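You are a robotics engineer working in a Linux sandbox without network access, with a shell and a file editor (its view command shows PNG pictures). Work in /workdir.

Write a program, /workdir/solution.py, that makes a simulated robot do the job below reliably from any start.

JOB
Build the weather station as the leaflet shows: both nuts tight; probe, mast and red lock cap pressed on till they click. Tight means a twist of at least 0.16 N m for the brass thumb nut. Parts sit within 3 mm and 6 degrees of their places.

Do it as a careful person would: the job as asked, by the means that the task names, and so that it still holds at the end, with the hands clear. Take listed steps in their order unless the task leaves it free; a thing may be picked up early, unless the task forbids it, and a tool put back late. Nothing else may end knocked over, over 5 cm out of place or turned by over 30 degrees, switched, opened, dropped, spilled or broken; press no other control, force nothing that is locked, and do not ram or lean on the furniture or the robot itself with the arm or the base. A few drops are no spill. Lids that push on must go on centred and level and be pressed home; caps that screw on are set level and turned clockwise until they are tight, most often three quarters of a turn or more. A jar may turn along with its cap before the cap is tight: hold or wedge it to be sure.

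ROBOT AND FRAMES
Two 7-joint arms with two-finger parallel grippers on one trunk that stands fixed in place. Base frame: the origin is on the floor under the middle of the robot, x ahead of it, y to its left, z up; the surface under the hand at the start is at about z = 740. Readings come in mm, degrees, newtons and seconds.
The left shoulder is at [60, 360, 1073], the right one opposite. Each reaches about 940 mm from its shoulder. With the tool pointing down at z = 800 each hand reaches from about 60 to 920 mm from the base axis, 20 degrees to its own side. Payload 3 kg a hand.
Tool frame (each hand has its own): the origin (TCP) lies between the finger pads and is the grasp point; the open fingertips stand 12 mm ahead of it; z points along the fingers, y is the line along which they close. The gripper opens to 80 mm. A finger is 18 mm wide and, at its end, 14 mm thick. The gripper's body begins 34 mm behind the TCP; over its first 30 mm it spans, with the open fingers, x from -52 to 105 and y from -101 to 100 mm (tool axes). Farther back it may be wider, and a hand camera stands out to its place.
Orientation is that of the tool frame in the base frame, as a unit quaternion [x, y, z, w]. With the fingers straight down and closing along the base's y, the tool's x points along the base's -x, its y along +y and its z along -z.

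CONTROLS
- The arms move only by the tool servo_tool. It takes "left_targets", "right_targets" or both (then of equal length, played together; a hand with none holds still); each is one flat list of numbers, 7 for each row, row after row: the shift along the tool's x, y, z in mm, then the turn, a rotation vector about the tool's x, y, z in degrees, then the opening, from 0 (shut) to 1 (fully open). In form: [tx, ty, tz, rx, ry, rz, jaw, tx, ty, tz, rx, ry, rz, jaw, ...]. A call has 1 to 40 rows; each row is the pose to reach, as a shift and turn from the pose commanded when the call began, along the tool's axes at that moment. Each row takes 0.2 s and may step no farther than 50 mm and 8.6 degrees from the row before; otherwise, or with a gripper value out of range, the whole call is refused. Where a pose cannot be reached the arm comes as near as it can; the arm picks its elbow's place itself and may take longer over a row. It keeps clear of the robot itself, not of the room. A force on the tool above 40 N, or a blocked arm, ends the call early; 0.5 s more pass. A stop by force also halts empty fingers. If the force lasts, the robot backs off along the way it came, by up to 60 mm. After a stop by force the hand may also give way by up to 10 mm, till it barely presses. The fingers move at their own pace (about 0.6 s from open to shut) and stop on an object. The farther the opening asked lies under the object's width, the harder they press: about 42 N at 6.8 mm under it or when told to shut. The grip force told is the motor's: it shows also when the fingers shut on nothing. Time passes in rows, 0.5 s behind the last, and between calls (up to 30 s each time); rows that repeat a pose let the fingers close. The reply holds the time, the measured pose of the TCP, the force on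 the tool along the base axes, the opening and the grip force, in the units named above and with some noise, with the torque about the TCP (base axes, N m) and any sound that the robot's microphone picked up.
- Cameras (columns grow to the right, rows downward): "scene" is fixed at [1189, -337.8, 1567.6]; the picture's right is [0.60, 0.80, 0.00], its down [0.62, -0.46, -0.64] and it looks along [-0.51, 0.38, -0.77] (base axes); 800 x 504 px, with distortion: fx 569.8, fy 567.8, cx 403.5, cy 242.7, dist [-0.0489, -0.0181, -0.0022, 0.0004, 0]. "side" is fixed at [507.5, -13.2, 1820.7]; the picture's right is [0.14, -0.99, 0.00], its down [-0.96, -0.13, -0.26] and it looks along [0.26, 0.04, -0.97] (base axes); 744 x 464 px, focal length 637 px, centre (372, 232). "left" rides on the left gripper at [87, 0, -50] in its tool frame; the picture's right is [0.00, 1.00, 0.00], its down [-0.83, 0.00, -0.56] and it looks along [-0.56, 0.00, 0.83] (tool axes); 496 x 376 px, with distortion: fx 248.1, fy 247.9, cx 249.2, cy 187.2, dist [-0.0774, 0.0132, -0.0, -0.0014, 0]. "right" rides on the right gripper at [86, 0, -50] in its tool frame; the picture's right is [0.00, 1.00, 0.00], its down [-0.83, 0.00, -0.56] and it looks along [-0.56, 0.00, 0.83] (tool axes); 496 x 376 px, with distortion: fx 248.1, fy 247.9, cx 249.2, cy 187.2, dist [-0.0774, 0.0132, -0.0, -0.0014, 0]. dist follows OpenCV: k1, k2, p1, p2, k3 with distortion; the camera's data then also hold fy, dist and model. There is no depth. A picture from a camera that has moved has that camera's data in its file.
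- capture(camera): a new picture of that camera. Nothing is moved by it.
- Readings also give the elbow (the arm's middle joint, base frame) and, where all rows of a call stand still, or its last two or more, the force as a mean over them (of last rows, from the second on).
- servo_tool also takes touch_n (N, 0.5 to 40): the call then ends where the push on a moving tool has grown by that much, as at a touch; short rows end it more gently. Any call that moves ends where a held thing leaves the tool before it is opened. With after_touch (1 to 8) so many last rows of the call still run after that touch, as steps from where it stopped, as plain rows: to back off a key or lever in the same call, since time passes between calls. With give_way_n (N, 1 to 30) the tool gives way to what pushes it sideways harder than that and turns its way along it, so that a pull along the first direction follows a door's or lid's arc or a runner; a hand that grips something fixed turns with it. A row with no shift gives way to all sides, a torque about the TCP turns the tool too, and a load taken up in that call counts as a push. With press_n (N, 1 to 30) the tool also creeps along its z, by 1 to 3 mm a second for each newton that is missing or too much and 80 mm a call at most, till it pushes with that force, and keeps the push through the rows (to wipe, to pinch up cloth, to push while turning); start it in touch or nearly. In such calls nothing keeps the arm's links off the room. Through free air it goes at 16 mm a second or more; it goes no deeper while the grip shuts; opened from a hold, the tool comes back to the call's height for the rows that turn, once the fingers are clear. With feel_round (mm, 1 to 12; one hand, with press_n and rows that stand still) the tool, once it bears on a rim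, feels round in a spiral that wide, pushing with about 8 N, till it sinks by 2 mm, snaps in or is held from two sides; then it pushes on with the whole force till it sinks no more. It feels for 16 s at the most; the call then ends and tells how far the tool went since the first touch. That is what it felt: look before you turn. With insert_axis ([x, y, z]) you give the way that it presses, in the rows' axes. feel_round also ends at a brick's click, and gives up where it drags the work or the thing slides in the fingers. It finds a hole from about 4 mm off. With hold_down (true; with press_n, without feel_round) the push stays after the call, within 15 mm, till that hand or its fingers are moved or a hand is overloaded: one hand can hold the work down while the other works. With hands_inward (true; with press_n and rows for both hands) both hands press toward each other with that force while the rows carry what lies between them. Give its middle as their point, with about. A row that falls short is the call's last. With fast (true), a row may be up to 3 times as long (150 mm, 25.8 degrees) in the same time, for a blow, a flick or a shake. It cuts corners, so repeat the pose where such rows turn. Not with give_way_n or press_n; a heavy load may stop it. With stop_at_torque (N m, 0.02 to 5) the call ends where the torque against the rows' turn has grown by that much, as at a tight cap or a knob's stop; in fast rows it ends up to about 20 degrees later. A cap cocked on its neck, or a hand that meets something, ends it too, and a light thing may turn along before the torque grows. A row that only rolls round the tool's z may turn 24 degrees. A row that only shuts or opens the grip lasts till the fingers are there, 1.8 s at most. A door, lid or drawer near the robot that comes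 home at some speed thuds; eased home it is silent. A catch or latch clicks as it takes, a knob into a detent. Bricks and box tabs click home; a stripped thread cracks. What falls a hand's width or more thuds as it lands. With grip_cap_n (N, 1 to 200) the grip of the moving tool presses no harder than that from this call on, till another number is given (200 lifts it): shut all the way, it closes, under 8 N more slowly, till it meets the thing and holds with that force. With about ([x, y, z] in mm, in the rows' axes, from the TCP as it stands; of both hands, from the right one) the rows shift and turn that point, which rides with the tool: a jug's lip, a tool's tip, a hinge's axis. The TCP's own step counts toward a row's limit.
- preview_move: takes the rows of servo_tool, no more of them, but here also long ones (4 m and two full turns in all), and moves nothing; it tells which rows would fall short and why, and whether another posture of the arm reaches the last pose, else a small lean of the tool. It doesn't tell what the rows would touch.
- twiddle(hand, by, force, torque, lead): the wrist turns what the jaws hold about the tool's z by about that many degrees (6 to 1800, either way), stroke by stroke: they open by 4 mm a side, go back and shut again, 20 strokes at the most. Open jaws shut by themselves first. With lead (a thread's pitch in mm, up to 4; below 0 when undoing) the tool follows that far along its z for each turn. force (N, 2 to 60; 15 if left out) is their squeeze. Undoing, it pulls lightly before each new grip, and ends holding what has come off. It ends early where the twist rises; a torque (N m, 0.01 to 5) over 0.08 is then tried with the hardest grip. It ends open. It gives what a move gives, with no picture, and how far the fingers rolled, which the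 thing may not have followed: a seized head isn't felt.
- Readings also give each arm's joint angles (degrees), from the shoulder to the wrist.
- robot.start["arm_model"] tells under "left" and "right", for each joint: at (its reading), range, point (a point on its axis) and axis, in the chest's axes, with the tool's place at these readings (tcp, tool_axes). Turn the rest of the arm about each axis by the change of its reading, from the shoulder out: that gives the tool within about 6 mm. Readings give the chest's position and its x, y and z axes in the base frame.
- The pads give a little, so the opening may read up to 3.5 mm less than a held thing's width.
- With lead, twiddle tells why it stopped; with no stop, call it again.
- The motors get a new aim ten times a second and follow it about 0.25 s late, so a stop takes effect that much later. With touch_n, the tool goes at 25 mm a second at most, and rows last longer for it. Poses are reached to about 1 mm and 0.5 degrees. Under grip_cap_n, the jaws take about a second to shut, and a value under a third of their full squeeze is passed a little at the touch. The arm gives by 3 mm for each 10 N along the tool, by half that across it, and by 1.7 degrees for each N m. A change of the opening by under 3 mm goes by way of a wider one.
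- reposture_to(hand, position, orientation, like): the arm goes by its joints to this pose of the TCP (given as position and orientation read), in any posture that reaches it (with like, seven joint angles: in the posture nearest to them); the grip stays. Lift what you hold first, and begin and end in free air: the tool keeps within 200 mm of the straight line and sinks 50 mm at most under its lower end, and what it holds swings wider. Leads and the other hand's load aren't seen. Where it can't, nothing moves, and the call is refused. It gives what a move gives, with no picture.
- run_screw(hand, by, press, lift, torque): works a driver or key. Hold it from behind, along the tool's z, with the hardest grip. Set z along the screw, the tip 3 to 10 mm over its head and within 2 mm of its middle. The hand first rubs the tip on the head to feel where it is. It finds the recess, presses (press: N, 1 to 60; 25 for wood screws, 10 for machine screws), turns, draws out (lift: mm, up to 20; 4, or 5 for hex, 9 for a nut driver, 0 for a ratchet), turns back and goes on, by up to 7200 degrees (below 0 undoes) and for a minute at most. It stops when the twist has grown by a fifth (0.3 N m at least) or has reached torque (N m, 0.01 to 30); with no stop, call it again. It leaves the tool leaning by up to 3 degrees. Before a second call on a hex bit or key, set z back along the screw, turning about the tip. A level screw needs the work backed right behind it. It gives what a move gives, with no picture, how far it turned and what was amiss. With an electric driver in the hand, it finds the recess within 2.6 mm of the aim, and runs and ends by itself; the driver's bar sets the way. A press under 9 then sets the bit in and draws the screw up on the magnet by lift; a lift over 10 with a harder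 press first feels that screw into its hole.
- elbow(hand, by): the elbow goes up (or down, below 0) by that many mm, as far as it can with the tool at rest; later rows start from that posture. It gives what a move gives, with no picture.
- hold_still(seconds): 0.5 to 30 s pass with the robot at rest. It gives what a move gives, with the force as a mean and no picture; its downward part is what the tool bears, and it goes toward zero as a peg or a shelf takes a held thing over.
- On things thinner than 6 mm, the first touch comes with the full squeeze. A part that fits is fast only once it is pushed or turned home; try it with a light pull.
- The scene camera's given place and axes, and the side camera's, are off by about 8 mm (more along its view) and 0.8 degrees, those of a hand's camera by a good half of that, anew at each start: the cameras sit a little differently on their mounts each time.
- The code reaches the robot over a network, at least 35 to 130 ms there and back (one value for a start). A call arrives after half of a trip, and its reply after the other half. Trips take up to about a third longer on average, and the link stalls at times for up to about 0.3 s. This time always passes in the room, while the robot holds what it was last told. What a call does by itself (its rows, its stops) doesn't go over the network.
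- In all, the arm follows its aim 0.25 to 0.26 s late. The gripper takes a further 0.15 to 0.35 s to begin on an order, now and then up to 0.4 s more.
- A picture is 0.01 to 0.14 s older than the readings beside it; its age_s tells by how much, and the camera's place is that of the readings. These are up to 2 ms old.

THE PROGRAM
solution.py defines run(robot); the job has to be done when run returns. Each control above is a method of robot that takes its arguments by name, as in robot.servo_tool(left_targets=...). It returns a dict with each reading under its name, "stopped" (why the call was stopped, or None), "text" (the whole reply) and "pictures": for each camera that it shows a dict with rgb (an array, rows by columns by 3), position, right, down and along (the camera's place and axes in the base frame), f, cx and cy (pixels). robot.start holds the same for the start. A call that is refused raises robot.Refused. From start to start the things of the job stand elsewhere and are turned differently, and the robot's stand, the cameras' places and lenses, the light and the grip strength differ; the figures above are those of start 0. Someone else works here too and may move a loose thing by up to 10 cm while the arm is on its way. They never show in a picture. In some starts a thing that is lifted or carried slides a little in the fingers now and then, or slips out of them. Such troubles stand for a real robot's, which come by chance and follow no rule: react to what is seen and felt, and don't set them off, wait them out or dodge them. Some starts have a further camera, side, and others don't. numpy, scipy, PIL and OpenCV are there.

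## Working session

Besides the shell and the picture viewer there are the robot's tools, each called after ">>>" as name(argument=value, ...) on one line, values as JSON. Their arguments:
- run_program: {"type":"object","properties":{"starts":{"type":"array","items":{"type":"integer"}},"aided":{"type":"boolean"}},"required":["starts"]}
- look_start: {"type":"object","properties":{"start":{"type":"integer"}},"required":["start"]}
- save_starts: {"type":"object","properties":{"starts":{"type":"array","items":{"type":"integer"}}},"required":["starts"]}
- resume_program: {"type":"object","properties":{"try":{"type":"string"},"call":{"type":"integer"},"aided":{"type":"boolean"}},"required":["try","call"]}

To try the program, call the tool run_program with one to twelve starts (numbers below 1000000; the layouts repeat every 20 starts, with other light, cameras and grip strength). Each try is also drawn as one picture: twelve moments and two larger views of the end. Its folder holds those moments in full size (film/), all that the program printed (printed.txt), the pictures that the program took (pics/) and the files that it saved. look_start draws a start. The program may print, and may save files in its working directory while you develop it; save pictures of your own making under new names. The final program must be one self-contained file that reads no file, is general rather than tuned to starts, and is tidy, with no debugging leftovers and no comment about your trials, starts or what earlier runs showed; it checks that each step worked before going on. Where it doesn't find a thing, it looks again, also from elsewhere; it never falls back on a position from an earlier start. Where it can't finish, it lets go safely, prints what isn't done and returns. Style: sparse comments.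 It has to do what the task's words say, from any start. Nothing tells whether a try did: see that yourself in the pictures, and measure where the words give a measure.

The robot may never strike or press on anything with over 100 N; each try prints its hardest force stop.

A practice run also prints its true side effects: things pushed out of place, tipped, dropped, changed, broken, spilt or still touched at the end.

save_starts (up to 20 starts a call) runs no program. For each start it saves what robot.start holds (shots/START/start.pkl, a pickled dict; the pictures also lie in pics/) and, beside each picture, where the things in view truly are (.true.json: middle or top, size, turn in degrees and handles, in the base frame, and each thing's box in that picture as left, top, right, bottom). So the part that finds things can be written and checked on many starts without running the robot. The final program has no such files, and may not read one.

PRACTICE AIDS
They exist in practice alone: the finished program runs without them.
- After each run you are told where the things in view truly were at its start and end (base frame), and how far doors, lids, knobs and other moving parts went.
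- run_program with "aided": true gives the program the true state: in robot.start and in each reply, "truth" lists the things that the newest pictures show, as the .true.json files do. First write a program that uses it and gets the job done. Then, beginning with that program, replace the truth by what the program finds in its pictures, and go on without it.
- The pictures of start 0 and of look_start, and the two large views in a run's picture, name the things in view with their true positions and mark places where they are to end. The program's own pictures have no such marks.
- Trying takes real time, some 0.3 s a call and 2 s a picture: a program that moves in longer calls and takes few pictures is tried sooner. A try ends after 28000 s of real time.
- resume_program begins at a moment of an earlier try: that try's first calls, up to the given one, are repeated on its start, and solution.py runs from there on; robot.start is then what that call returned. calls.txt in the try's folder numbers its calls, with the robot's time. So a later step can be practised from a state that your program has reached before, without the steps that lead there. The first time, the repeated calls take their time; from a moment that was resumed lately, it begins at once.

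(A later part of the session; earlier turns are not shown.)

```bash
cd /workdir; cat src/d_arm.py src/e_plan.py
```

```text
# ---------------------------------------------------------------- the arms

FLANGE, WRIST_OFFSET = 207.0, 88.0
OPEN_WIDE, OPEN_SLIGHTLY = 16, 7        # beyond the width of a part


class Arm:
    def __init__(self, robot, side):
        self.robot = robot
        self.side = side
        self.sign = 1 if side == 'left' else -1
        self.shoulder = np.array([60.0, 360.0 * self.sign, 1073.0])
        self.clicked = False
        self.rest = tool_pose((590, 340 * self.sign, 1020))
        self.load = None        # the part in the fingers
        self.hold = None        # its pose in the tool frame
        self.width = None       # the opening when it was gripped
        self.read(robot.start)
        self.aim = self.pose
        self.jaw = min(self.opening, 80.0)
        self.camera = Camera(inv(self.pose) @ camera_pose(robot.start['pictures'][side]))

    def read(self, reply):
        self.pose = frame(reply[self.side + '_position'])
        self.pose[:3, :3] = Rotation.from_quat(reply[self.side + '_orientation']).as_matrix()
        self.force = np.array(reply[self.side + '_ft_force'])
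        self.moment = np.array(reply[self.side + '_moment'])
        self.opening = reply[self.side + '_opening']
        self.elbow = np.array(reply[self.side + '_elbow'])
        self.stopped = reply['stopped'] or ''
        heard = ' '.join(line for line in reply['text'].splitlines() if line.startswith('heard'))
        self.clicked |= 'snap' in heard or 'click' in heard
        self.reply = reply  # DEV
        if self.load:
            self.load.pose = self.pose @ self.hold

    def call(self, tool, **arguments):
        try:
            self.read(getattr(self.robot, tool)(**arguments))
        except self.robot.Refused as refusal:
            raise Trouble(f'a move of the {self.side} hand was refused: {refusal}') from None

    def check_load(self):
        if self.load and self.opening < self.width - max(3, self.width / 8):
            kind, self.load = self.load.kind, None
            raise Trouble(f'the {kind} slipped out of the fingers')

    def outward(self, tool):
        """The way from the wrist's centre to the fingers' axis."""
        return unit(across(tool[:3, 3] - self.shoulder, tool[:3, 2]))

    def wrist(self, tool):
        return tool[:3, 3] - FLANGE * tool[:3, 2] - WRIST_OFFSET * self.outward(tool)

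    def stretch(self, tool):
        return norm(self.wrist(tool) - self.shoulder)

    def twist(self, tool):
        """The clockwise roll of the wrist from the middle of its range."""
        x, y = self.outward(tool) @ tool[:3, :2]
        return wrap(np.degrees(np.arctan2(y, -x)) - 45 * self.sign)

    def reaches(self, tool):
        bend = unit(self.wrist(tool) - self.shoulder) @ tool[:3, 2]
        return 300 < self.stretch(tool) < 718 and abs(self.twist(tool)) < 148 and bend < 0.93

    def drawn_in(self, tool):
        inward = unit(across(self.shoulder - tool[:3, 3], UP))
        return nudged(tool, inward * 1.1 * max(self.stretch(tool) - 714, 0))

    def line(self, start, goal, step=40.0):
        """Poses from start to goal that roll the wrist the way round that its range allows."""
        axis = np.cross(start[:3, 2], goal[:3, 2])
        swing = unit(axis) * np.degrees(np.arctan2(norm(axis), start[:3, 2] @ goal[:3, 2]))
        roll = self.twist(goal) - self.twist(start)
        roll += wrap(yaw_of(inv(nudged(start, turn=swing)) @ goal) - roll)
        shift = goal[:3, 3] - start[:3, 3]
        count = int(max(norm(shift) / step, np.hypot(roll, norm(swing)) / 7.5)) + 1
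        return [nudged(start, shift * s, swing * s) @ at(yaw=roll * s) for s in np.arange(1, count + 1) / count]

    def follow(self, poses, jaw=None, **options):
        """Plays the poses as rows; False if the hand was stopped on the way, or fell short."""
        self.jaw = self.jaw if jaw is None else jaw
        while poses:
            rows = []
            for pose in poses[:40]:
                relative = inv(self.aim) @ pose
                if norm(turn_of(relative)) > 130:
                    break
                rows.append([*relative[:3, 3], *turn_of(relative), self.jaw / 80])
            played, poses = [self.aim] + poses[:len(rows)], poses[len(rows):]
            self.call('servo_tool', **{self.side + '_targets': np.ravel(rows).tolist()}, **options)
            log(self, 'servo', played[-1], len(rows), options)  # DEV
            self.aim = played[-1]
            short = 'press_n' not in options and apart(self.aim, self.pose) > 15
            if "on the row's line" in self.stopped:
                fine = [a @ frame(step[:3, 3] * s, turn_of(step) * s) for a, b in zip(played, played[1:])
                        for step in [inv(a) @ b] for s in np.linspace(0, 1, int(3 * apart(a, b)) + 2)]
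                self.aim = min(fine, key=lambda pose: apart(pose, self.pose))
            elif self.stopped or short or 'press_n' in options:
                self.aim = self.pose
            self.check_load()
            if self.stopped or short:
                return False
        return True

    def elbow_lean(self):
        line = unit(self.wrist(self.pose) - self.shoulder)
        return abs(unit(across(self.elbow - self.shoulder, line)) @ unit(np.cross(UP, line)))

    def cross(self, poses, jaw):
        """Follows a long way in stages, raising the elbow whenever it leans over and could sweep the wall."""
        while poses:
            if self.elbow_lean() > 0.25 and self.stretch(self.pose) < 700:
                self.call('elbow', hand=self.side, by=150)
                log(self, 'elbow', self.aim, 0, {'elbow': round(self.elbow_lean(), 2)})  # DEV
            count = 3 if self.elbow_lean() > 0.3 else 8
            count += 3 * (len(poses) <= count + 3)
            if not self.follow(poses[:count], jaw):
                return False
            poses = poses[count:]
        return True

    def resync(self):
        """Calls that yield to forces move the commanded pose; in free air it lies close to the measured one."""
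        error = inv(self.pose) @ self.aim
        self.aim = self.pose @ frame(limited(error[:3, 3], 1.2), limited(turn_of(error), 0.6))

    def move(self, goal, jaw=None, step=40.0, pause=0, **options):
        return self.follow(self.line(self.aim, goal, step) + [goal] * pause, jaw, **options)

    def shift(self, offset, **options):
        return self.move(nudged(self.aim, offset), **options)

    def approach(self, goal, **options):
        """Moves to a goal nearby, allowing for the error that the servo shows here."""
        self.resync()
        return self.move(nudged(goal, 0.6 * (self.aim - self.pose)[:3, 3]), pause=1, **options)

    def trim(self, goal, within, axes=(1, 1, 1)):
        for _ in range(3):
            miss = (goal[:3, 3] - self.pose[:3, 3]) * axes
            if norm(miss) < within:
                break
            self.shift(miss * 0.8, pause=1)

    def settle(self, goal):
        self.approach(goal, step=15)
        self.trim(goal, 0.6, (1, 1, 0))

    def grip(self, jaw):
        self.follow([self.aim] * 3, jaw)

    def let_go(self):
        self.load = None
        self.grip(min(self.opening + OPEN_SLIGHTLY + 1, 80))

    def resting(self):
        return apart(self.aim, self.rest) < 20

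    def feel_in(self, force):
        down = (self.aim[:3, :3].T @ -UP).tolist()
        self.follow([self.aim] * 5, press_n=force, insert_axis=down, feel_round=3)

    def push(self, force):
        if self.shift(-(4 + force / 3) * UP, step=1.5, touch_n=force):
            self.move(self.pose)

    def roll(self, angle, step=24.0, **options):
        """Turns clockwise about the fingers' axis."""
        count = int(abs(angle) / (step - 0.1)) + 1
        return self.follow([self.aim @ at(yaw=angle * (i + 1) / count) for i in range(count)], **options)

    def look(self):
        for _ in range(3):
            reply = self.robot.capture(camera=self.side)
            picture = reply['pictures'][self.side]
            view = View(picture, self.camera, self.pose, self.opening)
            keep(self, view, apart(view.given, camera_pose(picture)), reply)  # DEV
            if apart(view.given, camera_pose(picture)) < 2.5:
                break
            self.call('hold_still', seconds=0.5)
        return view


# ---------------------------------------------------------------- room to move

SIDE = 545.0    # the hands stay within this of the robot's middle, clear of the walls
PAD = 7.0       # the point of the pads that grips lies this far ahead of the TCP
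Grip = collections.namedtuple('Grip', 'pose width')

# The pose is the tool's in the part's frame; the fingers open by spare, and may shut by slack, beyond the width.
Grasp = collections.namedtuple('Grasp', 'arm pose width spare slack', defaults=(OPEN_WIDE, 4))

# The part is taken, passed on at the meeting pose if there is one, and let go this high over its place.
Plan = collections.namedtuple('Plan', 'take meeting put place release')

# A part is fitted by its first grip; the others serve to pass it from hand to hand.
LOUVRE_GRIPS = [Grip(at(x, 0, 6 if x else 8), 58) for x in (0, -27, 27)]
GRIPS = {
    'plate': LOUVRE_GRIPS,
    'roof': LOUVRE_GRIPS,
    'nut': [Grip(at(z=8), 22.5)],
    'probe': [Grip(at(z=33.5), 15), Grip(at(z=6), 15)],
    'mast': [Grip(at(z=33), 17.6), Grip(at(z=6), 17.6)],
    'bearing': [Grip(at(z=4.5), 22)],
    'hub': [Grip(at(z=8), 51.5)],
    'cup': [Grip(at(z=8), 12), Grip(frame((46.5, -1.5, 7), (90, 0, 0)), 35.3)],
    'cap': [Grip(at(z=19), 15), Grip(at(z=3), 15)],
}
LEANS = range(-174, 181, 6)
STAND_OFF = 70.0


def way_out(tool):
    """Upwards, as far as the fingers on both sides allow."""
    return unit(across(UP, tool[:3, 1]))


class Room:
    """What the hands must keep clear of: the things, the ground, and the leaflet sloping up behind the kit."""

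    def __init__(self, things, board=at(z=-1000), back=np.inf):
        self.cloud = np.vstack([np.zeros((0, 3))] + [thing.cloud() for thing in things])
        self.board = board
        self.back = back

    def near(self, pose, radius):
        return moved(inv(pose), self.cloud[((self.cloud - pose[:3, 3]) ** 2).sum(1) < radius ** 2])

    def over_ground(self, points):
        return points[:, 2] - ground(self.board, points)

    def for_fingers(self, tool, jaw):
        local = self.near(tool, 95)
        local[:, 1] = np.abs(local[:, 1]) - jaw / 2
        lowest = min(self.over_ground(moved(pose, FINGER.cloud)).min() for pose in finger_poses(tool, jaw))
        return min(FINGER.gap(local), lowest)

    def for_palm(self, arm, tool):
        x, y, z = moved(tool, PALM.cloud[::3]).T
        height, wrist = z - self.board[2, 3], arm.wrist(tool)
        leaflet = np.maximum(self.back + 0.62 * height - x, np.abs(y - self.board[1, 3]) - 235)
        least = min(height.min(), wrist[2] - self.board[2, 3] - 70, SIDE - np.abs(y).max(), leaflet.min())
        if least < -2:
            return least
        return min(least, PALM.gap(self.near(tool, 260)), norm(self.near(at(*wrist), 110), axis=1).min(initial=110) - 70)

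    def for_part(self, part, pose):
        return min(part.shape.gap(self.near(pose, part.shape.radius * 2 + 30)),
                   self.over_ground(moved(pose, part.shape.cloud)).min())

    def allows(self, arm, tool, jaw, margin, finger_margin=1.5):
        return self.for_fingers(tool, jaw) >= finger_margin and self.for_palm(arm, tool) >= margin

    def allows_lifting(self, arm, tool, jaw, margin, finger_margin=1.5, out=UP):
        return all(self.allows(arm, nudged(tool, out * min(up, 45) + UP * max(up - 45, 0)), jaw, margin, finger_margin)
                   for up in (0, 12, 28, 50, 80, 115, 150))

    def allows_passing(self, arm, tool, jaw):
        if arm.load and self.for_part(arm.load, tool @ arm.hold) < 12:
            return False
        return self.allows(arm, tool, jaw, 14, 12)


def effort(arm, tool):
    aside = tool[:3, 2] @ unit(np.cross(UP, tool[:3, 3] - arm.shoulder))
    return ((max(arm.stretch(tool) - 690, 0) / 5) ** 2 + abs(arm.twist(tool) + 30 * arm.sign) / 15
            + (180 - tilt_of(tool)) / 4 + 10 * abs(aside))


def can_work(arm, tool, steepness):
    """Whether the arm can come down on the pose, its fingers sloping down that much and closing about level."""
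    return (-tool[2, 2] > steepness and abs(tool[2, 1]) < 0.45
            and arm.reaches(tool) and arm.reaches(nudged(tool, 50 * UP)))


def lifts(tool):
    """Shifts of the tool, upwards but along its own axes, after which the pads still hold what they would have."""
    x, _, z = way_out(tool) @ tool[:3, :3]
    return [(lift, (round(x * lift, 1), 0, round(z * lift, 1))) for lift in (0, 1.5, 3, 4.5, 6) if z * lift > -4.7]


def pinched(points, askew):
    """The middle and width by which the pads get hold of the points, given in the tool's frame, or None.

    Askew, they touch at opposite corners, and turn the part in line as they shut.
    """
    x, y, z = points.T
    held = (np.abs(x) < 9) & (z > -6) & (z < 12)
    if held.sum() < 15:
        return None
    low, high = y[held].min(), y[held].max()
    for beyond in ((np.abs(x - 10.5) < 1.5) & (np.abs(z - 3) < 9), (np.abs(x + 10.5) < 1.5) & (np.abs(z - 3) < 9),
                   (np.abs(x) < 9) & (np.abs(z - 13.5) < 1.5)):
        if y[beyond].min(initial=0) < low - 0.6 and y[beyond].max(initial=0) > high + 0.6:
            return None     # it would be squeezed out
    one, other = x[held & (y < low + 1)], x[held & (y > high - 1)]
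    skew = max(one.min() - other.max(), other.min() - one.max())
    if 4.5 < high - low < (40 if askew else 64) and (skew > 0.25 * (high - low)) == askew:
        return (low + high) / 2, high - low
    return None


def free_spots(part, grasp, room, yaws=(0,)):
    """Yields poses, the roomiest first, to put the held part down in, lying as it does now."""
    points = moved(room.board, box(range(-400, 401, 25), range(-110, 111, 22), (0,)))
    tall = room.cloud[room.cloud[:, 2] > room.board[2, 3] + 40]
    space, headroom = (cKDTree(cloud[:, :2]).query(points[:, :2])[0] for cloud in (room.cloud, tall))
    space -= part.shape.radius
    worth = np.minimum(space, 40) + np.minimum(headroom, 150) / 2 - norm(points - part.position, axis=1) / 15
    worth -= np.maximum(norm((points - grasp.arm.shoulder)[:, :2], axis=1) - 720, 0) / 3
    worth[space < 5] = -np.inf
    lying = nudged(part.pose, -np.r_[part.middle[:2], part.cloud()[:, 2].min()])
    while worth.max() > -np.inf:
        point = points[worth.argmax()]
        worth[norm(points - point, axis=1) < 40] = -np.inf
        for yaw in yaws:
            tool = at(*point, yaw) @ lying @ grasp.pose
            if (grasp.arm.reaches(tool) and grasp.arm.stretch(tool) < 700
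                    and room.allows_lifting(grasp.arm, nudged(tool, 3 * UP), grasp.width + grasp.spare, 2)):
                yield at(*point, yaw) @ lying


class Planner:
    """Finds the easiest way to take a part to one of the places; the first is preferred.

    Before and after are the rooms with and without the part; whim varies the choice after a failure.
    """

    def __init__(self, arms, part, places, before, after, whim=0):
        self.arms, self.part, self.places, self.before, self.after = arms, part, places, before, after
        self.grips = GRIPS[part.kind]
        self.yaws = (0, 180) if part.kind in (*LOUVRES, 'cup') else range(-180, 180, 15)
        chance = np.random.default_rng(whim)
        self.luck = functools.cache(lambda *key: chance.uniform(0, 3 * whim))
        self.grasp = functools.cache(self.grasp)
        self.can_take = functools.cache(self.can_take)
        self.release_height = functools.cache(self.release_height)

    def plan(self):
        margins = (4,) if self.part.kind == 'plate' else (8, 3)
        for method, margin in itertools.product((self.direct, self.handover), margins):
            plan = method(margin)
            if plan:
                return plan
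        return None

    def grasp(self, grip, yaw, lean, shift=(0, 0, 0)):
        return self.grips[grip].pose @ tool_pose((0, 0, 0), yaw, lean) @ at(z=-PAD) @ frame(shift)

    def headings(self, arm, pose, grip, lean, steepness):
        """The (cost, yaw) with which the arm gets at the part at that pose."""
        tools = ((yaw, pose @ self.grasp(grip, yaw, lean)) for yaw in self.yaws)
        return [(effort(arm, tool) + 40 * abs(tool[2, 1]) + self.luck(arm, grip, yaw, lean), yaw)
                for yaw, tool in tools if can_work(arm, tool, steepness)]

    def picks(self, arm, grip, lean):
        return [(cost + 2 * lift, yaw, shift) for cost, yaw in self.headings(arm, self.part.pose, grip, lean, 0.62)
                for lift, shift in lifts(self.part.pose @ self.grasp(grip, yaw, lean))]

    def can_take(self, arm, grip, yaw, lean, shift, margin):
        tool = self.part.pose @ self.grasp(grip, yaw, lean, shift)
        width = self.grips[grip].width
        return (self.after.for_fingers(tool, width) >= 1.5 and self.before.for_fingers(tool, width + 3) >= 0
                and self.before.allows_lifting(arm, tool, width + OPEN_WIDE, margin, out=way_out(tool)))

    def release_height(self, arm, place, yaw, lean, shift, margin):
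        """How far over its place the part has to be let go; only plates may slide down the rest of the way."""
        tool = self.places[place] @ self.grasp(0, yaw, lean, shift)
        for height in range(0, 70, 3) if self.part.kind == 'plate' else (0,):
            if self.after.allows_lifting(arm, nudged(tool, height * UP), self.grips[0].width + OPEN_SLIGHTLY, margin):
                return height
        return None

    def direct(self, margin):
        options = []
        for arm, lean in itertools.product(self.arms, LEANS):
            picks = self.picks(arm, 0, lean)
            for place, pose in enumerate(self.places if picks else ()):
                options += [(a + b + 8 * (lean < 0) + 30 * place, arm.side, arm, lean, shift, yaw, place, put_yaw)
                            for b, put_yaw in self.headings(arm, pose, 0, lean, -0.15) for a, yaw, shift in picks
                            if (yaw - put_yaw) % PERIOD.get(self.part.kind, 15) == 0]
        for cost, _, arm, lean, shift, yaw, place, put_yaw in sorted(options):
            if self.can_take(arm, 0, yaw, lean, shift, margin):
                release = self.release_height(arm, place, put_yaw, lean, shift, margin)
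                if release is not None:
                    grasp = Grasp(arm, self.grasp(0, yaw, lean, shift), self.grips[0].width)
                    say('direct', arm.side, 'lean', lean, 'lift', norm(shift), 'yaw', yaw, put_yaw, 'release', release, 'cost', cost)  # DEV
                    return Plan(grasp, None, grasp, self.places[place] @ at(yaw=put_yaw - yaw), release)
        return None

    def takes(self, arm, margin):
        """The easiest (cost, grasp) for picking the part up by one of its other grips."""
        options = sorted((cost, grip, yaw, lean, shift) for grip in range(1, len(self.grips)) for lean in LEANS[1::2]
                         for cost, yaw, shift in self.picks(arm, grip, lean))
        chosen = {}
        for cost, grip, yaw, lean, shift in options:
            if len(chosen) < 16 and (grip, yaw // 60, lean) not in chosen and self.can_take(arm, grip, yaw, lean, shift, margin):
                chosen[grip, yaw // 60, lean] = cost, Grasp(arm, self.grasp(grip, yaw, lean, shift), self.grips[grip].width)
        return chosen.values()

    def puts(self, arm, margin):
        """The (cost, grasp, place, release) for fitting the part, the best for each grasp."""
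        period = PERIOD.get(self.part.kind, 15)
        for lean, yaw in itertools.product(LEANS, (yaw for yaw in self.yaws if yaw % 90 == 0)):
            options = sorted((cost + 2 * lift, place, put_yaw, shift) for place, pose in enumerate(self.places)
                             for cost, put_yaw in self.headings(arm, pose, 0, lean, 0.5) if (yaw - put_yaw) % period == 0
                             for lift, shift in lifts(self.grasp(0, yaw, lean)))
            for cost, place, put_yaw, shift in options:
                release = self.release_height(arm, place, put_yaw, lean, shift, margin)
                if release is not None:
                    grasp = Grasp(arm, self.grasp(0, yaw, lean, shift), self.grips[0].width)
                    yield cost + release / 4, grasp, self.places[place] @ at(yaw=put_yaw - yaw), release
                    break

    def hands_gap(self, take, put):
        if Room([Part(self.part.kind, at())]).for_fingers(put.pose, put.width + 3) < 0:
            return 0.0
        giver = Room(hand_parts(take.pose, take.width + OPEN_WIDE))
        return min(3 * giver.for_fingers(put.pose, put.width + OPEN_WIDE), PALM.gap(giver.near(put.pose, 260)))

    def handover(self, margin):
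        turns = [frame(turn=turn) for turn in Rotation.random(900, random_state=0).as_rotvec(degrees=True)]

        @functools.cache
        def efforts(arm, pose):
            tools = [nudged(turn, (660, 0, 900)) @ np.reshape(pose, (4, 4)) for turn in turns]
            return np.array([effort(arm, tool) if tool[2, 2] < 0.1 and tool[1, 2] * arm.sign < 0.1
                             and arm.reaches(tool) and abs(arm.twist(tool)) < 125 else np.inf for tool in tools])

        options = []
        for giver, taker in (self.arms, self.arms[::-1]):
            takes = self.takes(giver, margin)
            for (b, put, place, release), (a, take) in itertools.product(self.puts(taker, margin) if takes else (), takes):
                gap = self.hands_gap(take, put)
                if gap > 10:
                    costs = efforts(giver, tuple(take.pose.flat)) + efforts(taker, tuple(put.pose.flat))
                    options += [(a + b + costs[i] - gap, Plan(take, turns[i], put, place, release))
                                for i in np.argsort(costs)[:4] if np.isfinite(costs[i])]
        for cost, plan in sorted(options, key=lambda item: item[0])[:40]:
            meeting = self.meeting(plan)
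            if meeting is not None:
                say('handover', plan.take.arm.side, 'cost', cost, 'gap', self.hands_gap(plan.take, plan.put), 'at', meeting[:3, 3], (meeting @ plan.take.pose)[:3, 2], (meeting @ plan.put.pose)[:3, 2])  # DEV
                return plan._replace(meeting=meeting)
        return None

    def meeting(self, plan):
        """The lowest place over the mat where both hands have room for the part, turned as planned."""
        for take, put in ((plan.take, plan.put), (plan.put, plan.take)):
            other = Room(hand_parts(plan.meeting @ take.pose, take.width + OPEN_WIDE))
            for up in range(0, 200, 25):
                tool = nudged(plan.meeting @ put.pose @ at(z=-STAND_OFF), up * UP)
                if min(other.for_fingers(tool, put.width + OPEN_WIDE), PALM.gap(other.near(tool, 260))) < 15:
                    return None
        for height, ahead, aside in itertools.product(range(60, 300, 30), (-60, -95), (-170, 170, -240, 240, -90, 90, 0)):
            pose = nudged(plan.meeting, moved(self.after.board, np.array([aside, ahead, height])))
            tools = [(grasp.arm, pose @ grasp.pose @ at(z=-back))
                     for grasp in (plan.take, plan.put) for back in (0, STAND_OFF)]
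            if (all(arm.reaches(tool) and arm.stretch(tool) < 690 for arm, tool in tools)
                    and self.after.for_part(self.part, pose) > 20
                    and all(self.after.allows_lifting(arm, tool, 80, 20, 20) for arm, tool in tools)):
                return pose
        return None

    def any_grasps(self):
        """Yields grasps across whatever of the part the fingers can get round, the best first."""
        large, cloud = self.part.kind in LOUVRES, self.part.cloud()
        centres = moved(self.part.pose, box((0, -20, 20, -36, 36), (0,), (6,)) if large else self.part.shape.middles[:3])
        options = []
        for (i, centre), yaw, lean, bank in itertools.product(enumerate(centres), range(0, 360, 10),
                                                              range(-45, 46, 9), (0, -12, 12)):
            tool = tool_pose(centre, yaw, lean) @ frame(turn=(bank, 0, 0)) @ at(z=-PAD)
            options += [(effort(arm, tool) + abs(bank) + 3 * i + self.luck(arm, yaw), arm, tool)
                        for arm in self.arms if can_work(arm, tool, 0.62)]
        options.sort(key=lambda item: item[0])
        has_room = functools.cache(lambda i: self.after.for_palm(options[i][1], nudged(options[i][2], 4 * UP)) > -4)
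        for spare, askew in ((OPEN_WIDE, False), (OPEN_WIDE, True), (OPEN_SLIGHTLY + 1, False)):
            for i, (_, arm, aim) in enumerate(options):
                points = moved(inv(aim), cloud)
                if not (pinched(points, askew) and has_room(i)):
                    continue
                for offset, (_, shift) in itertools.product((0, -4, 4, -8, 8), lifts(aim)[::2]):
                    shift = np.add(shift, (offset, 0, 0))
                    middle, width = pinched(points - shift, askew) or (0, 0)
                    tool = aim @ frame(shift + [0, middle, 0])
                    if (width and arm.reaches(tool) and self.after.for_fingers(tool, width) >= 0.5
                            and self.after.allows_lifting(arm, tool, width + spare, 2, 0.5)):
                        yield Grasp(arm, inv(self.part.pose) @ tool, width, spare, width - 4 if askew else 4)
                        break

    def aside(self):
        """A plan that only takes the part to a free spot, and turns it so that it can be fitted from there."""
        for grasp in itertools.islice(self.any_grasps(), 2):
            spots = list(itertools.islice(free_spots(self.part, grasp, self.after, (0, 60, -60, 120, -120, 180)), 10))
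            for spot in spots:
                if Planner(self.arms, Part(self.part.kind, tidy_pose(Part(self.part.kind, spot))), self.places,
                           self.after, self.after).plan():
                    say('aside', grasp.arm.side, grasp.width, spot[:3, 3])  # DEV
                    return Plan(grasp, None, None, spot, 0)
            if spots:
                say('aside', 'blind', grasp.arm.side, grasp.width, spots[0][:3, 3])  # DEV
                return Plan(grasp, None, None, spots[0], 0)
        return None
```

```bash
cd /workdir; cat src/f_job.py
```

```text
# ---------------------------------------------------------------- knowing where things are

def balance(rotor):
    """Poses the hub and its cups as they hang: the hub has play, and tips towards the cups until all three are in."""
    hub = rotor[0]
    pull = sum(unit(across(part.position - hub.position, UP)) for part in rotor)
    change = nudged(levelled(hub.pose), turn=4.7 * np.cross(UP, pull)) @ inv(hub.pose)
    for part in rotor:
        part.pose = change @ part.pose


class Bench:
    """The arms, what is known of the parts, and the looking that keeps it up to date."""

    def __init__(self, robot):
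        self.left, self.right = self.arms = [Arm(robot, side) for side in ('left', 'right')]
        self.board = at(0, 40, 745)
        self.back = 900.0
        self.loose = []         # parts still to be fitted
        self.holders = []
        self.built = []         # the foot, then what is on it

    @property
    def mat(self):
        return self.board[2, 3]

    def things(self, without=()):
        return [thing for thing in self.built + self.loose + self.holders if thing not in without]

    def room(self, without=(), extra=()):
        return Room(self.things(without) + list(extra), self.board, self.back)

    def last(self, kind):
        return [part for part in self.built if part.kind == kind][-1]

    def travel(self, arm, goal, jaw=None):
        """Crosses to the goal, rising only as far as the things on the way ask for, and comes down on it."""
        room = self.room([arm.load], [piece for other in self.arms if other is not arm and not other.resting()
                                      for piece in hand_parts(other.pose, other.opening)])
        arm.resync()
        way = [arm.aim] + arm.line(arm.aim, goal, 15)
        heights = [arm.aim[2, 3] if arm.load else max(arm.aim[2, 3], goal[2, 3])]
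        for pose in way:
            heights.append(heights[-1])
            while heights[-1] < 1040 and not room.allows_passing(arm, at_height(pose, heights[-1]),
                                                                 max(arm.opening, jaw or 0)):
                heights[-1] += 12
        heights = (heights + heights[-1:] * 2)[3:]      # rise a little before it is needed
        corners = [at_height(pose, heights[i]) for i, pose in enumerate(way)
                   if not 0 < i < len(way) - 1 or heights[i - 1] != heights[i + 1]]
        step = 30 if arm.load else 45
        arrived = True
        if jaw and jaw > arm.jaw and not room.allows_passing(arm, arm.aim, jaw):
            arrived = arm.move(corners[0])
        poses = [arm.aim]
        for corner in corners + [goal]:
            if apart(corner, poses[-1]) > 0.01:
                leg = arm.line(poses[-1], corner, step)
                poses += [poses[-1], *leg, corner] if abs(corner[2, 3] - poses[-1][2, 3]) > 20 else leg
        if not (arrived and arm.cross([arm.drawn_in(pose) for pose in poses[1:]] + [goal] * 2, jaw)):
            raise Trouble(f'the {arm.side} hand was stopped on its way')

    def make_way_for(self, arm):
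        for other in self.arms:
            if other is not arm and not other.resting():
                self.travel(other, other.rest)

    def view_of(self, arm, target, yaw=0, lean=0, distance=165):
        """Takes a picture of the point, from as near the given heading, lean and distance as can be done."""
        room = self.room([arm.load])
        for farther, more in sorted(itertools.product(range(0, 200, 20), (0, 10, 20, 30)), key=lambda x: x[0] + 8 * x[1]):
            pose = tool_pose(target, yaw, lean + more)
            pose = pose @ frame(-arm.camera.mount[:3, 3] - (distance + farther) * arm.camera.mount[:3, 2])
            if (arm.reaches(pose) and arm.stretch(pose) < 705 and room.allows_lifting(arm, pose, 80, 20, 20)
                    and room.allows_passing(arm, pose, 80)):
                self.make_way_for(arm)
                self.travel(arm, pose, None if arm.load else 80)
                return arm.look()
        return None

    def views_of(self, target, distance, arm=None):
        """Pictures of the point from up to three sides."""
        arm = arm or (self.left if target[1] > 0 else self.right)
        views = [self.view_of(arm, target, yaw * arm.sign, lean, distance) for yaw, lean in ((-95, -8), (-20, -8), (60, 0))]
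        return [view for view in views if view]

    def gather(self, views, known, strictness):
        """Adds to known whatever else of the kit the views show."""
        for kind, count in COUNT.items():
            missing = count - sum(part.kind == kind for part in known)
            if missing:
                things = known + [holder_of(part) for part in known if part.kind in HOLDERS]
                rest = frame((0, 0, self.mat + HOLDER_HEIGHT.get(kind, 0)), (0, 2 * (kind == 'cup'), 0))
                found = find(views, kind, rest, (760, 50), (150, 520), things, missing)
                known += [part for score, part in found[:missing] if score > SURE[kind] * strictness]
                say('gather', kind, [(round(s, 2), p.position.round(1)) for s, p in found])  # DEV

    def survey_side(self, arm, places, rise):
        """Finds the parts on the arm's side and calibrates its camera on them; returns views and (likeness, part)."""
        self.make_way_for(arm)
        views, parts = [], []
        for x, y in itertools.product((690, 640, 740), places):
            self.travel(arm, tool_pose((x, y * arm.sign, 950)), 80)
            views.insert(0, arm.look())
            self.gather(views[:1], parts, 1.15)
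            own = [part for part in parts if part.position[1] * arm.sign > 100]
            if len(views) > 1 and len(own) > 2:
                break
        else:
            raise Trouble(f'the kit is not in view of the {arm.side} hand')
        self.loose = self.loose + parts
        self.back = max(part.cloud()[:, 0].max() for part in self.loose) + 56
        middle = np.r_[np.mean([part.position[:2] for part in own], 0) * [0.99, 0.85], self.mat + 12]
        for yaw, lean in ((45, 0), (-20, 22), (-85, 0)):
            views.append(self.view_of(arm, middle, yaw * arm.sign, lean, 170))
        views = [view for view in views if view]
        self.board = nudged(self.board, calibrate(arm.camera, views, parts, rise) * UP)
        say('calibrated', arm.side, arm.camera.fix, self.mat)  # DEV
        for part in parts:
            hunt(views, [part], lattice(8), parts)
            fit(views, [Body([part], FLAT * 3)], parts)
        say('  refined', [(p.kind, round(likeness(views, [p], parts) or 0, 2)) for p in parts])  # DEV
        return views, [(likeness(views, [part], parts) or 0, part) for part in parts]

    def survey(self):
        self.loose = []
        left_views, left_parts = self.survey_side(self.left, (110, 300), 8)
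        right_views, right_parts = self.survey_side(self.right, (60, 250), 0)
        views = (left_views + right_views)[::-1]
        known = self.loose = []
        for score, part in sorted(left_parts + right_parts, key=lambda item: -item[0]):
            if (score > SURE[part.kind] and not overlaps(part, known)
                    and sum(other.kind == part.kind for other in known) < COUNT[part.kind]):
                known.append(part)
        self.gather(views, known, 1)
        for x, y in itertools.product((720, 830), (-130, 100, -320, 330)):
            if len(known) < sum(COUNT.values()):
                self.gather(self.views_of((x, y, self.mat + 12), 200), known, 1)
        for kind, count in COUNT.items():
            if sum(part.kind == kind for part in known) < count:
                raise Trouble(f'could not find every {kind}')
        self.built = [part for part in known if part.kind == 'foot']
        self.loose = [part for part in known if part.kind != 'foot']
        self.back = max(part.cloud()[:, 0].max() for part in known) + 60
        foot = self.built[0]
        foot.pose = foot.pose @ at(yaw=180 * (wrap(yaw_of(foot.pose)) > 0))
        board = Part('board', foot.pose @ at(0, -35), BOARD)
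        hunt(views, [board], lattice(24, 2), known, (-2, -1, 0, 1, 2))
        fit(views, [Body([board], FLAT * 2)], known)
        self.board = board.pose
        for part in self.loose:
            if part.kind not in PERIOD:
                part.pose = at(*part.position, yaw_of(self.board))
        self.holders = [holder_of(part) for part in known if part.kind in HOLDERS]
        say('board', (inv(foot.pose) @ board.pose)[:3, 3], yaw_of(inv(foot.pose) @ board.pose), likeness(views, [board], known))  # DEV
        say('survey', [(p.kind, p.position.round(1), round(yaw_of(p.pose), 1)) for p in known])  # DEV

    def track(self, views, parts, span=6, yaws=(-4, -2, 0, 2, 4), steady=False):
        """Refits parts that should be about where they were; False, and no change, if they are not."""
        before = [part.pose for part in parts]
        things = self.things(parts)
        turns = parts[0].kind in PERIOD or tilt_of(parts[0].pose) > 5
        trials = []
        for search in (False, True):
            if search:
                hunt(views, parts, lattice(span), things, yaws if turns else (0,))
            fit(views, [Body(parts, FLAT * 2 if turns and (search or not steady) else SLIDE * 2)], things)
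            trials.append((likeness(views, parts, things) or 0, [part.pose for part in parts]))
            for part, pose in zip(parts, before):
                part.pose = pose
        score, poses = trials[1] if trials[1][0] > trials[0][0] + (0.08 if steady else 0.03) else trials[0]
        say('track', parts[0].kind, len(parts), [round(t[0], 2) for t in trials], poses[0][:3, 3] - before[0][:3, 3], round(wrap(yaw_of(poses[0] @ inv(before[0]))), 2))  # DEV
        if score < SURE[parts[0].kind]:
            return False
        for part, pose in zip(parts, poses):
            part.pose = pose
        return True

    def track_station(self, views, steady=False, added=()):
        parts = self.built + [part for part in added if part not in self.built]
        if likeness(views, parts, self.things()) is None:
            return True
        rotor = [part for part in parts if part.kind in ROTOR]
        if rotor:
            balance(rotor)
        found = self.track(views, parts, steady=steady)
        span = 180 if len(rotor) > 1 else 60
        if rotor and self.track(views, rotor, 0, range(-span, span, 4), steady=True):
            fit(views, [Body(rotor, FREE * [0.5, 0.5, 0.5, 0.4 * len(rotor), 0.4 * len(rotor), 1.5])], self.things())
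            say('rotor', round(likeness(views, rotor, self.things()) or 0, 2), rotor[0].position, rotor[0].pose[:3, 2] * 57.3, round(yaw_of(rotor[0].pose) - yaw_of(parts[0].pose), 1))  # DEV
        return found

    def station_top(self):
        return np.r_[self.built[0].position[:2], max(part.position[2] for part in self.built) + 12]

    def find_station(self, arm):
        views = self.views_of(self.station_top(), 220, arm)
        things, before = self.things(self.built), [part.pose for part in self.built]
        rough = [view.blurred_without([*things, Part('board', self.board, BOARD_RIM)]) for view in views]
        trials = []
        for span, turn in ((21, 12), (120, 88)):
            hunt(rough, self.built, lattice(span, 3), things, range(-turn, turn + 1, 4))
            self.track(views, self.built, 3)
            trials.append((likeness(views, self.built, things) or 0, [part.pose for part in self.built]))
            for part, pose in zip(self.built, before):
                part.pose = pose
        score, poses = max(trials, key=lambda trial: trial[0])
        if score < SURE['foot']:
            raise Trouble('the station is not to be seen')
        for part, pose in zip(self.built, poses):
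            part.pose = pose

    def search(self, part, guess, seats, entry):
        """Looks for a part that has gone astray: about where it was last known, then all over the mat."""
        kind, before, last = part.kind, part.pose, np.r_[part.middle[:2], self.mat]
        self.loose = [other for other in self.loose if other is not part]
        sweep = moved(self.board, box(range(-440, 441, 220), (-90, 90), (0,)))
        middles = sorted([last, self.station_top(), *sweep],
                         key=lambda point: norm((point - last)[:2]) - 90 * (point[2] > self.mat + 1))
        for middle in middles:
            on_station = middle[2] > self.mat + 1
            views = self.views_of(middle, 180 if on_station else 220)
            if not views:
                continue
            self.track_station(views)
            for other in self.loose:
                if norm((other.position - middle)[:2]) < 140:
                    self.track(views, [other], 12, range(-15, 16, 3), steady=True)
            things = self.things()
            shelves = [np.r_[middle[:2], top.position[2] + 13] for top in self.built
                       if on_station and (top is self.built[-1] or top.kind in ('foot', 'roof', 'hub'))]
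            score, found = find_fallen(views, kind, middle[:2], 150, self.board, things, [guess], shelves)
            say('search', kind, middle, round(score, 2), found and found.middle)  # DEV
            if on_station:
                threaded = find_threaded(views, kind, seats(), entry, self.board, things)
                say('threaded', round(threaded[0], 2), threaded[1].position, tilt_of(threaded[1].pose))  # DEV
                if threaded[0] > max(score, SURE[kind] + 0.05):
                    self.loose.append(part)
                    part.pose = threaded[1].pose
                    return
            if score > 0.6 * SURE[kind]:
                self.loose.append(part)
                part.pose = found.pose
                views = self.views_of(part.middle, 150) or views
                score, found = find_fallen(views, kind, part.middle[:2], 24, self.board, things, [part.pose])
                say('close', kind, round(score, 2), found and found.middle, found and found.pose[:3, 2])  # DEV
                if score > max(SURE[kind], 0.27):
                    part.pose = found.pose
                    return
                self.loose.remove(part)
                part.pose = before
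        raise Stuck(f'a {kind} is lost')
```

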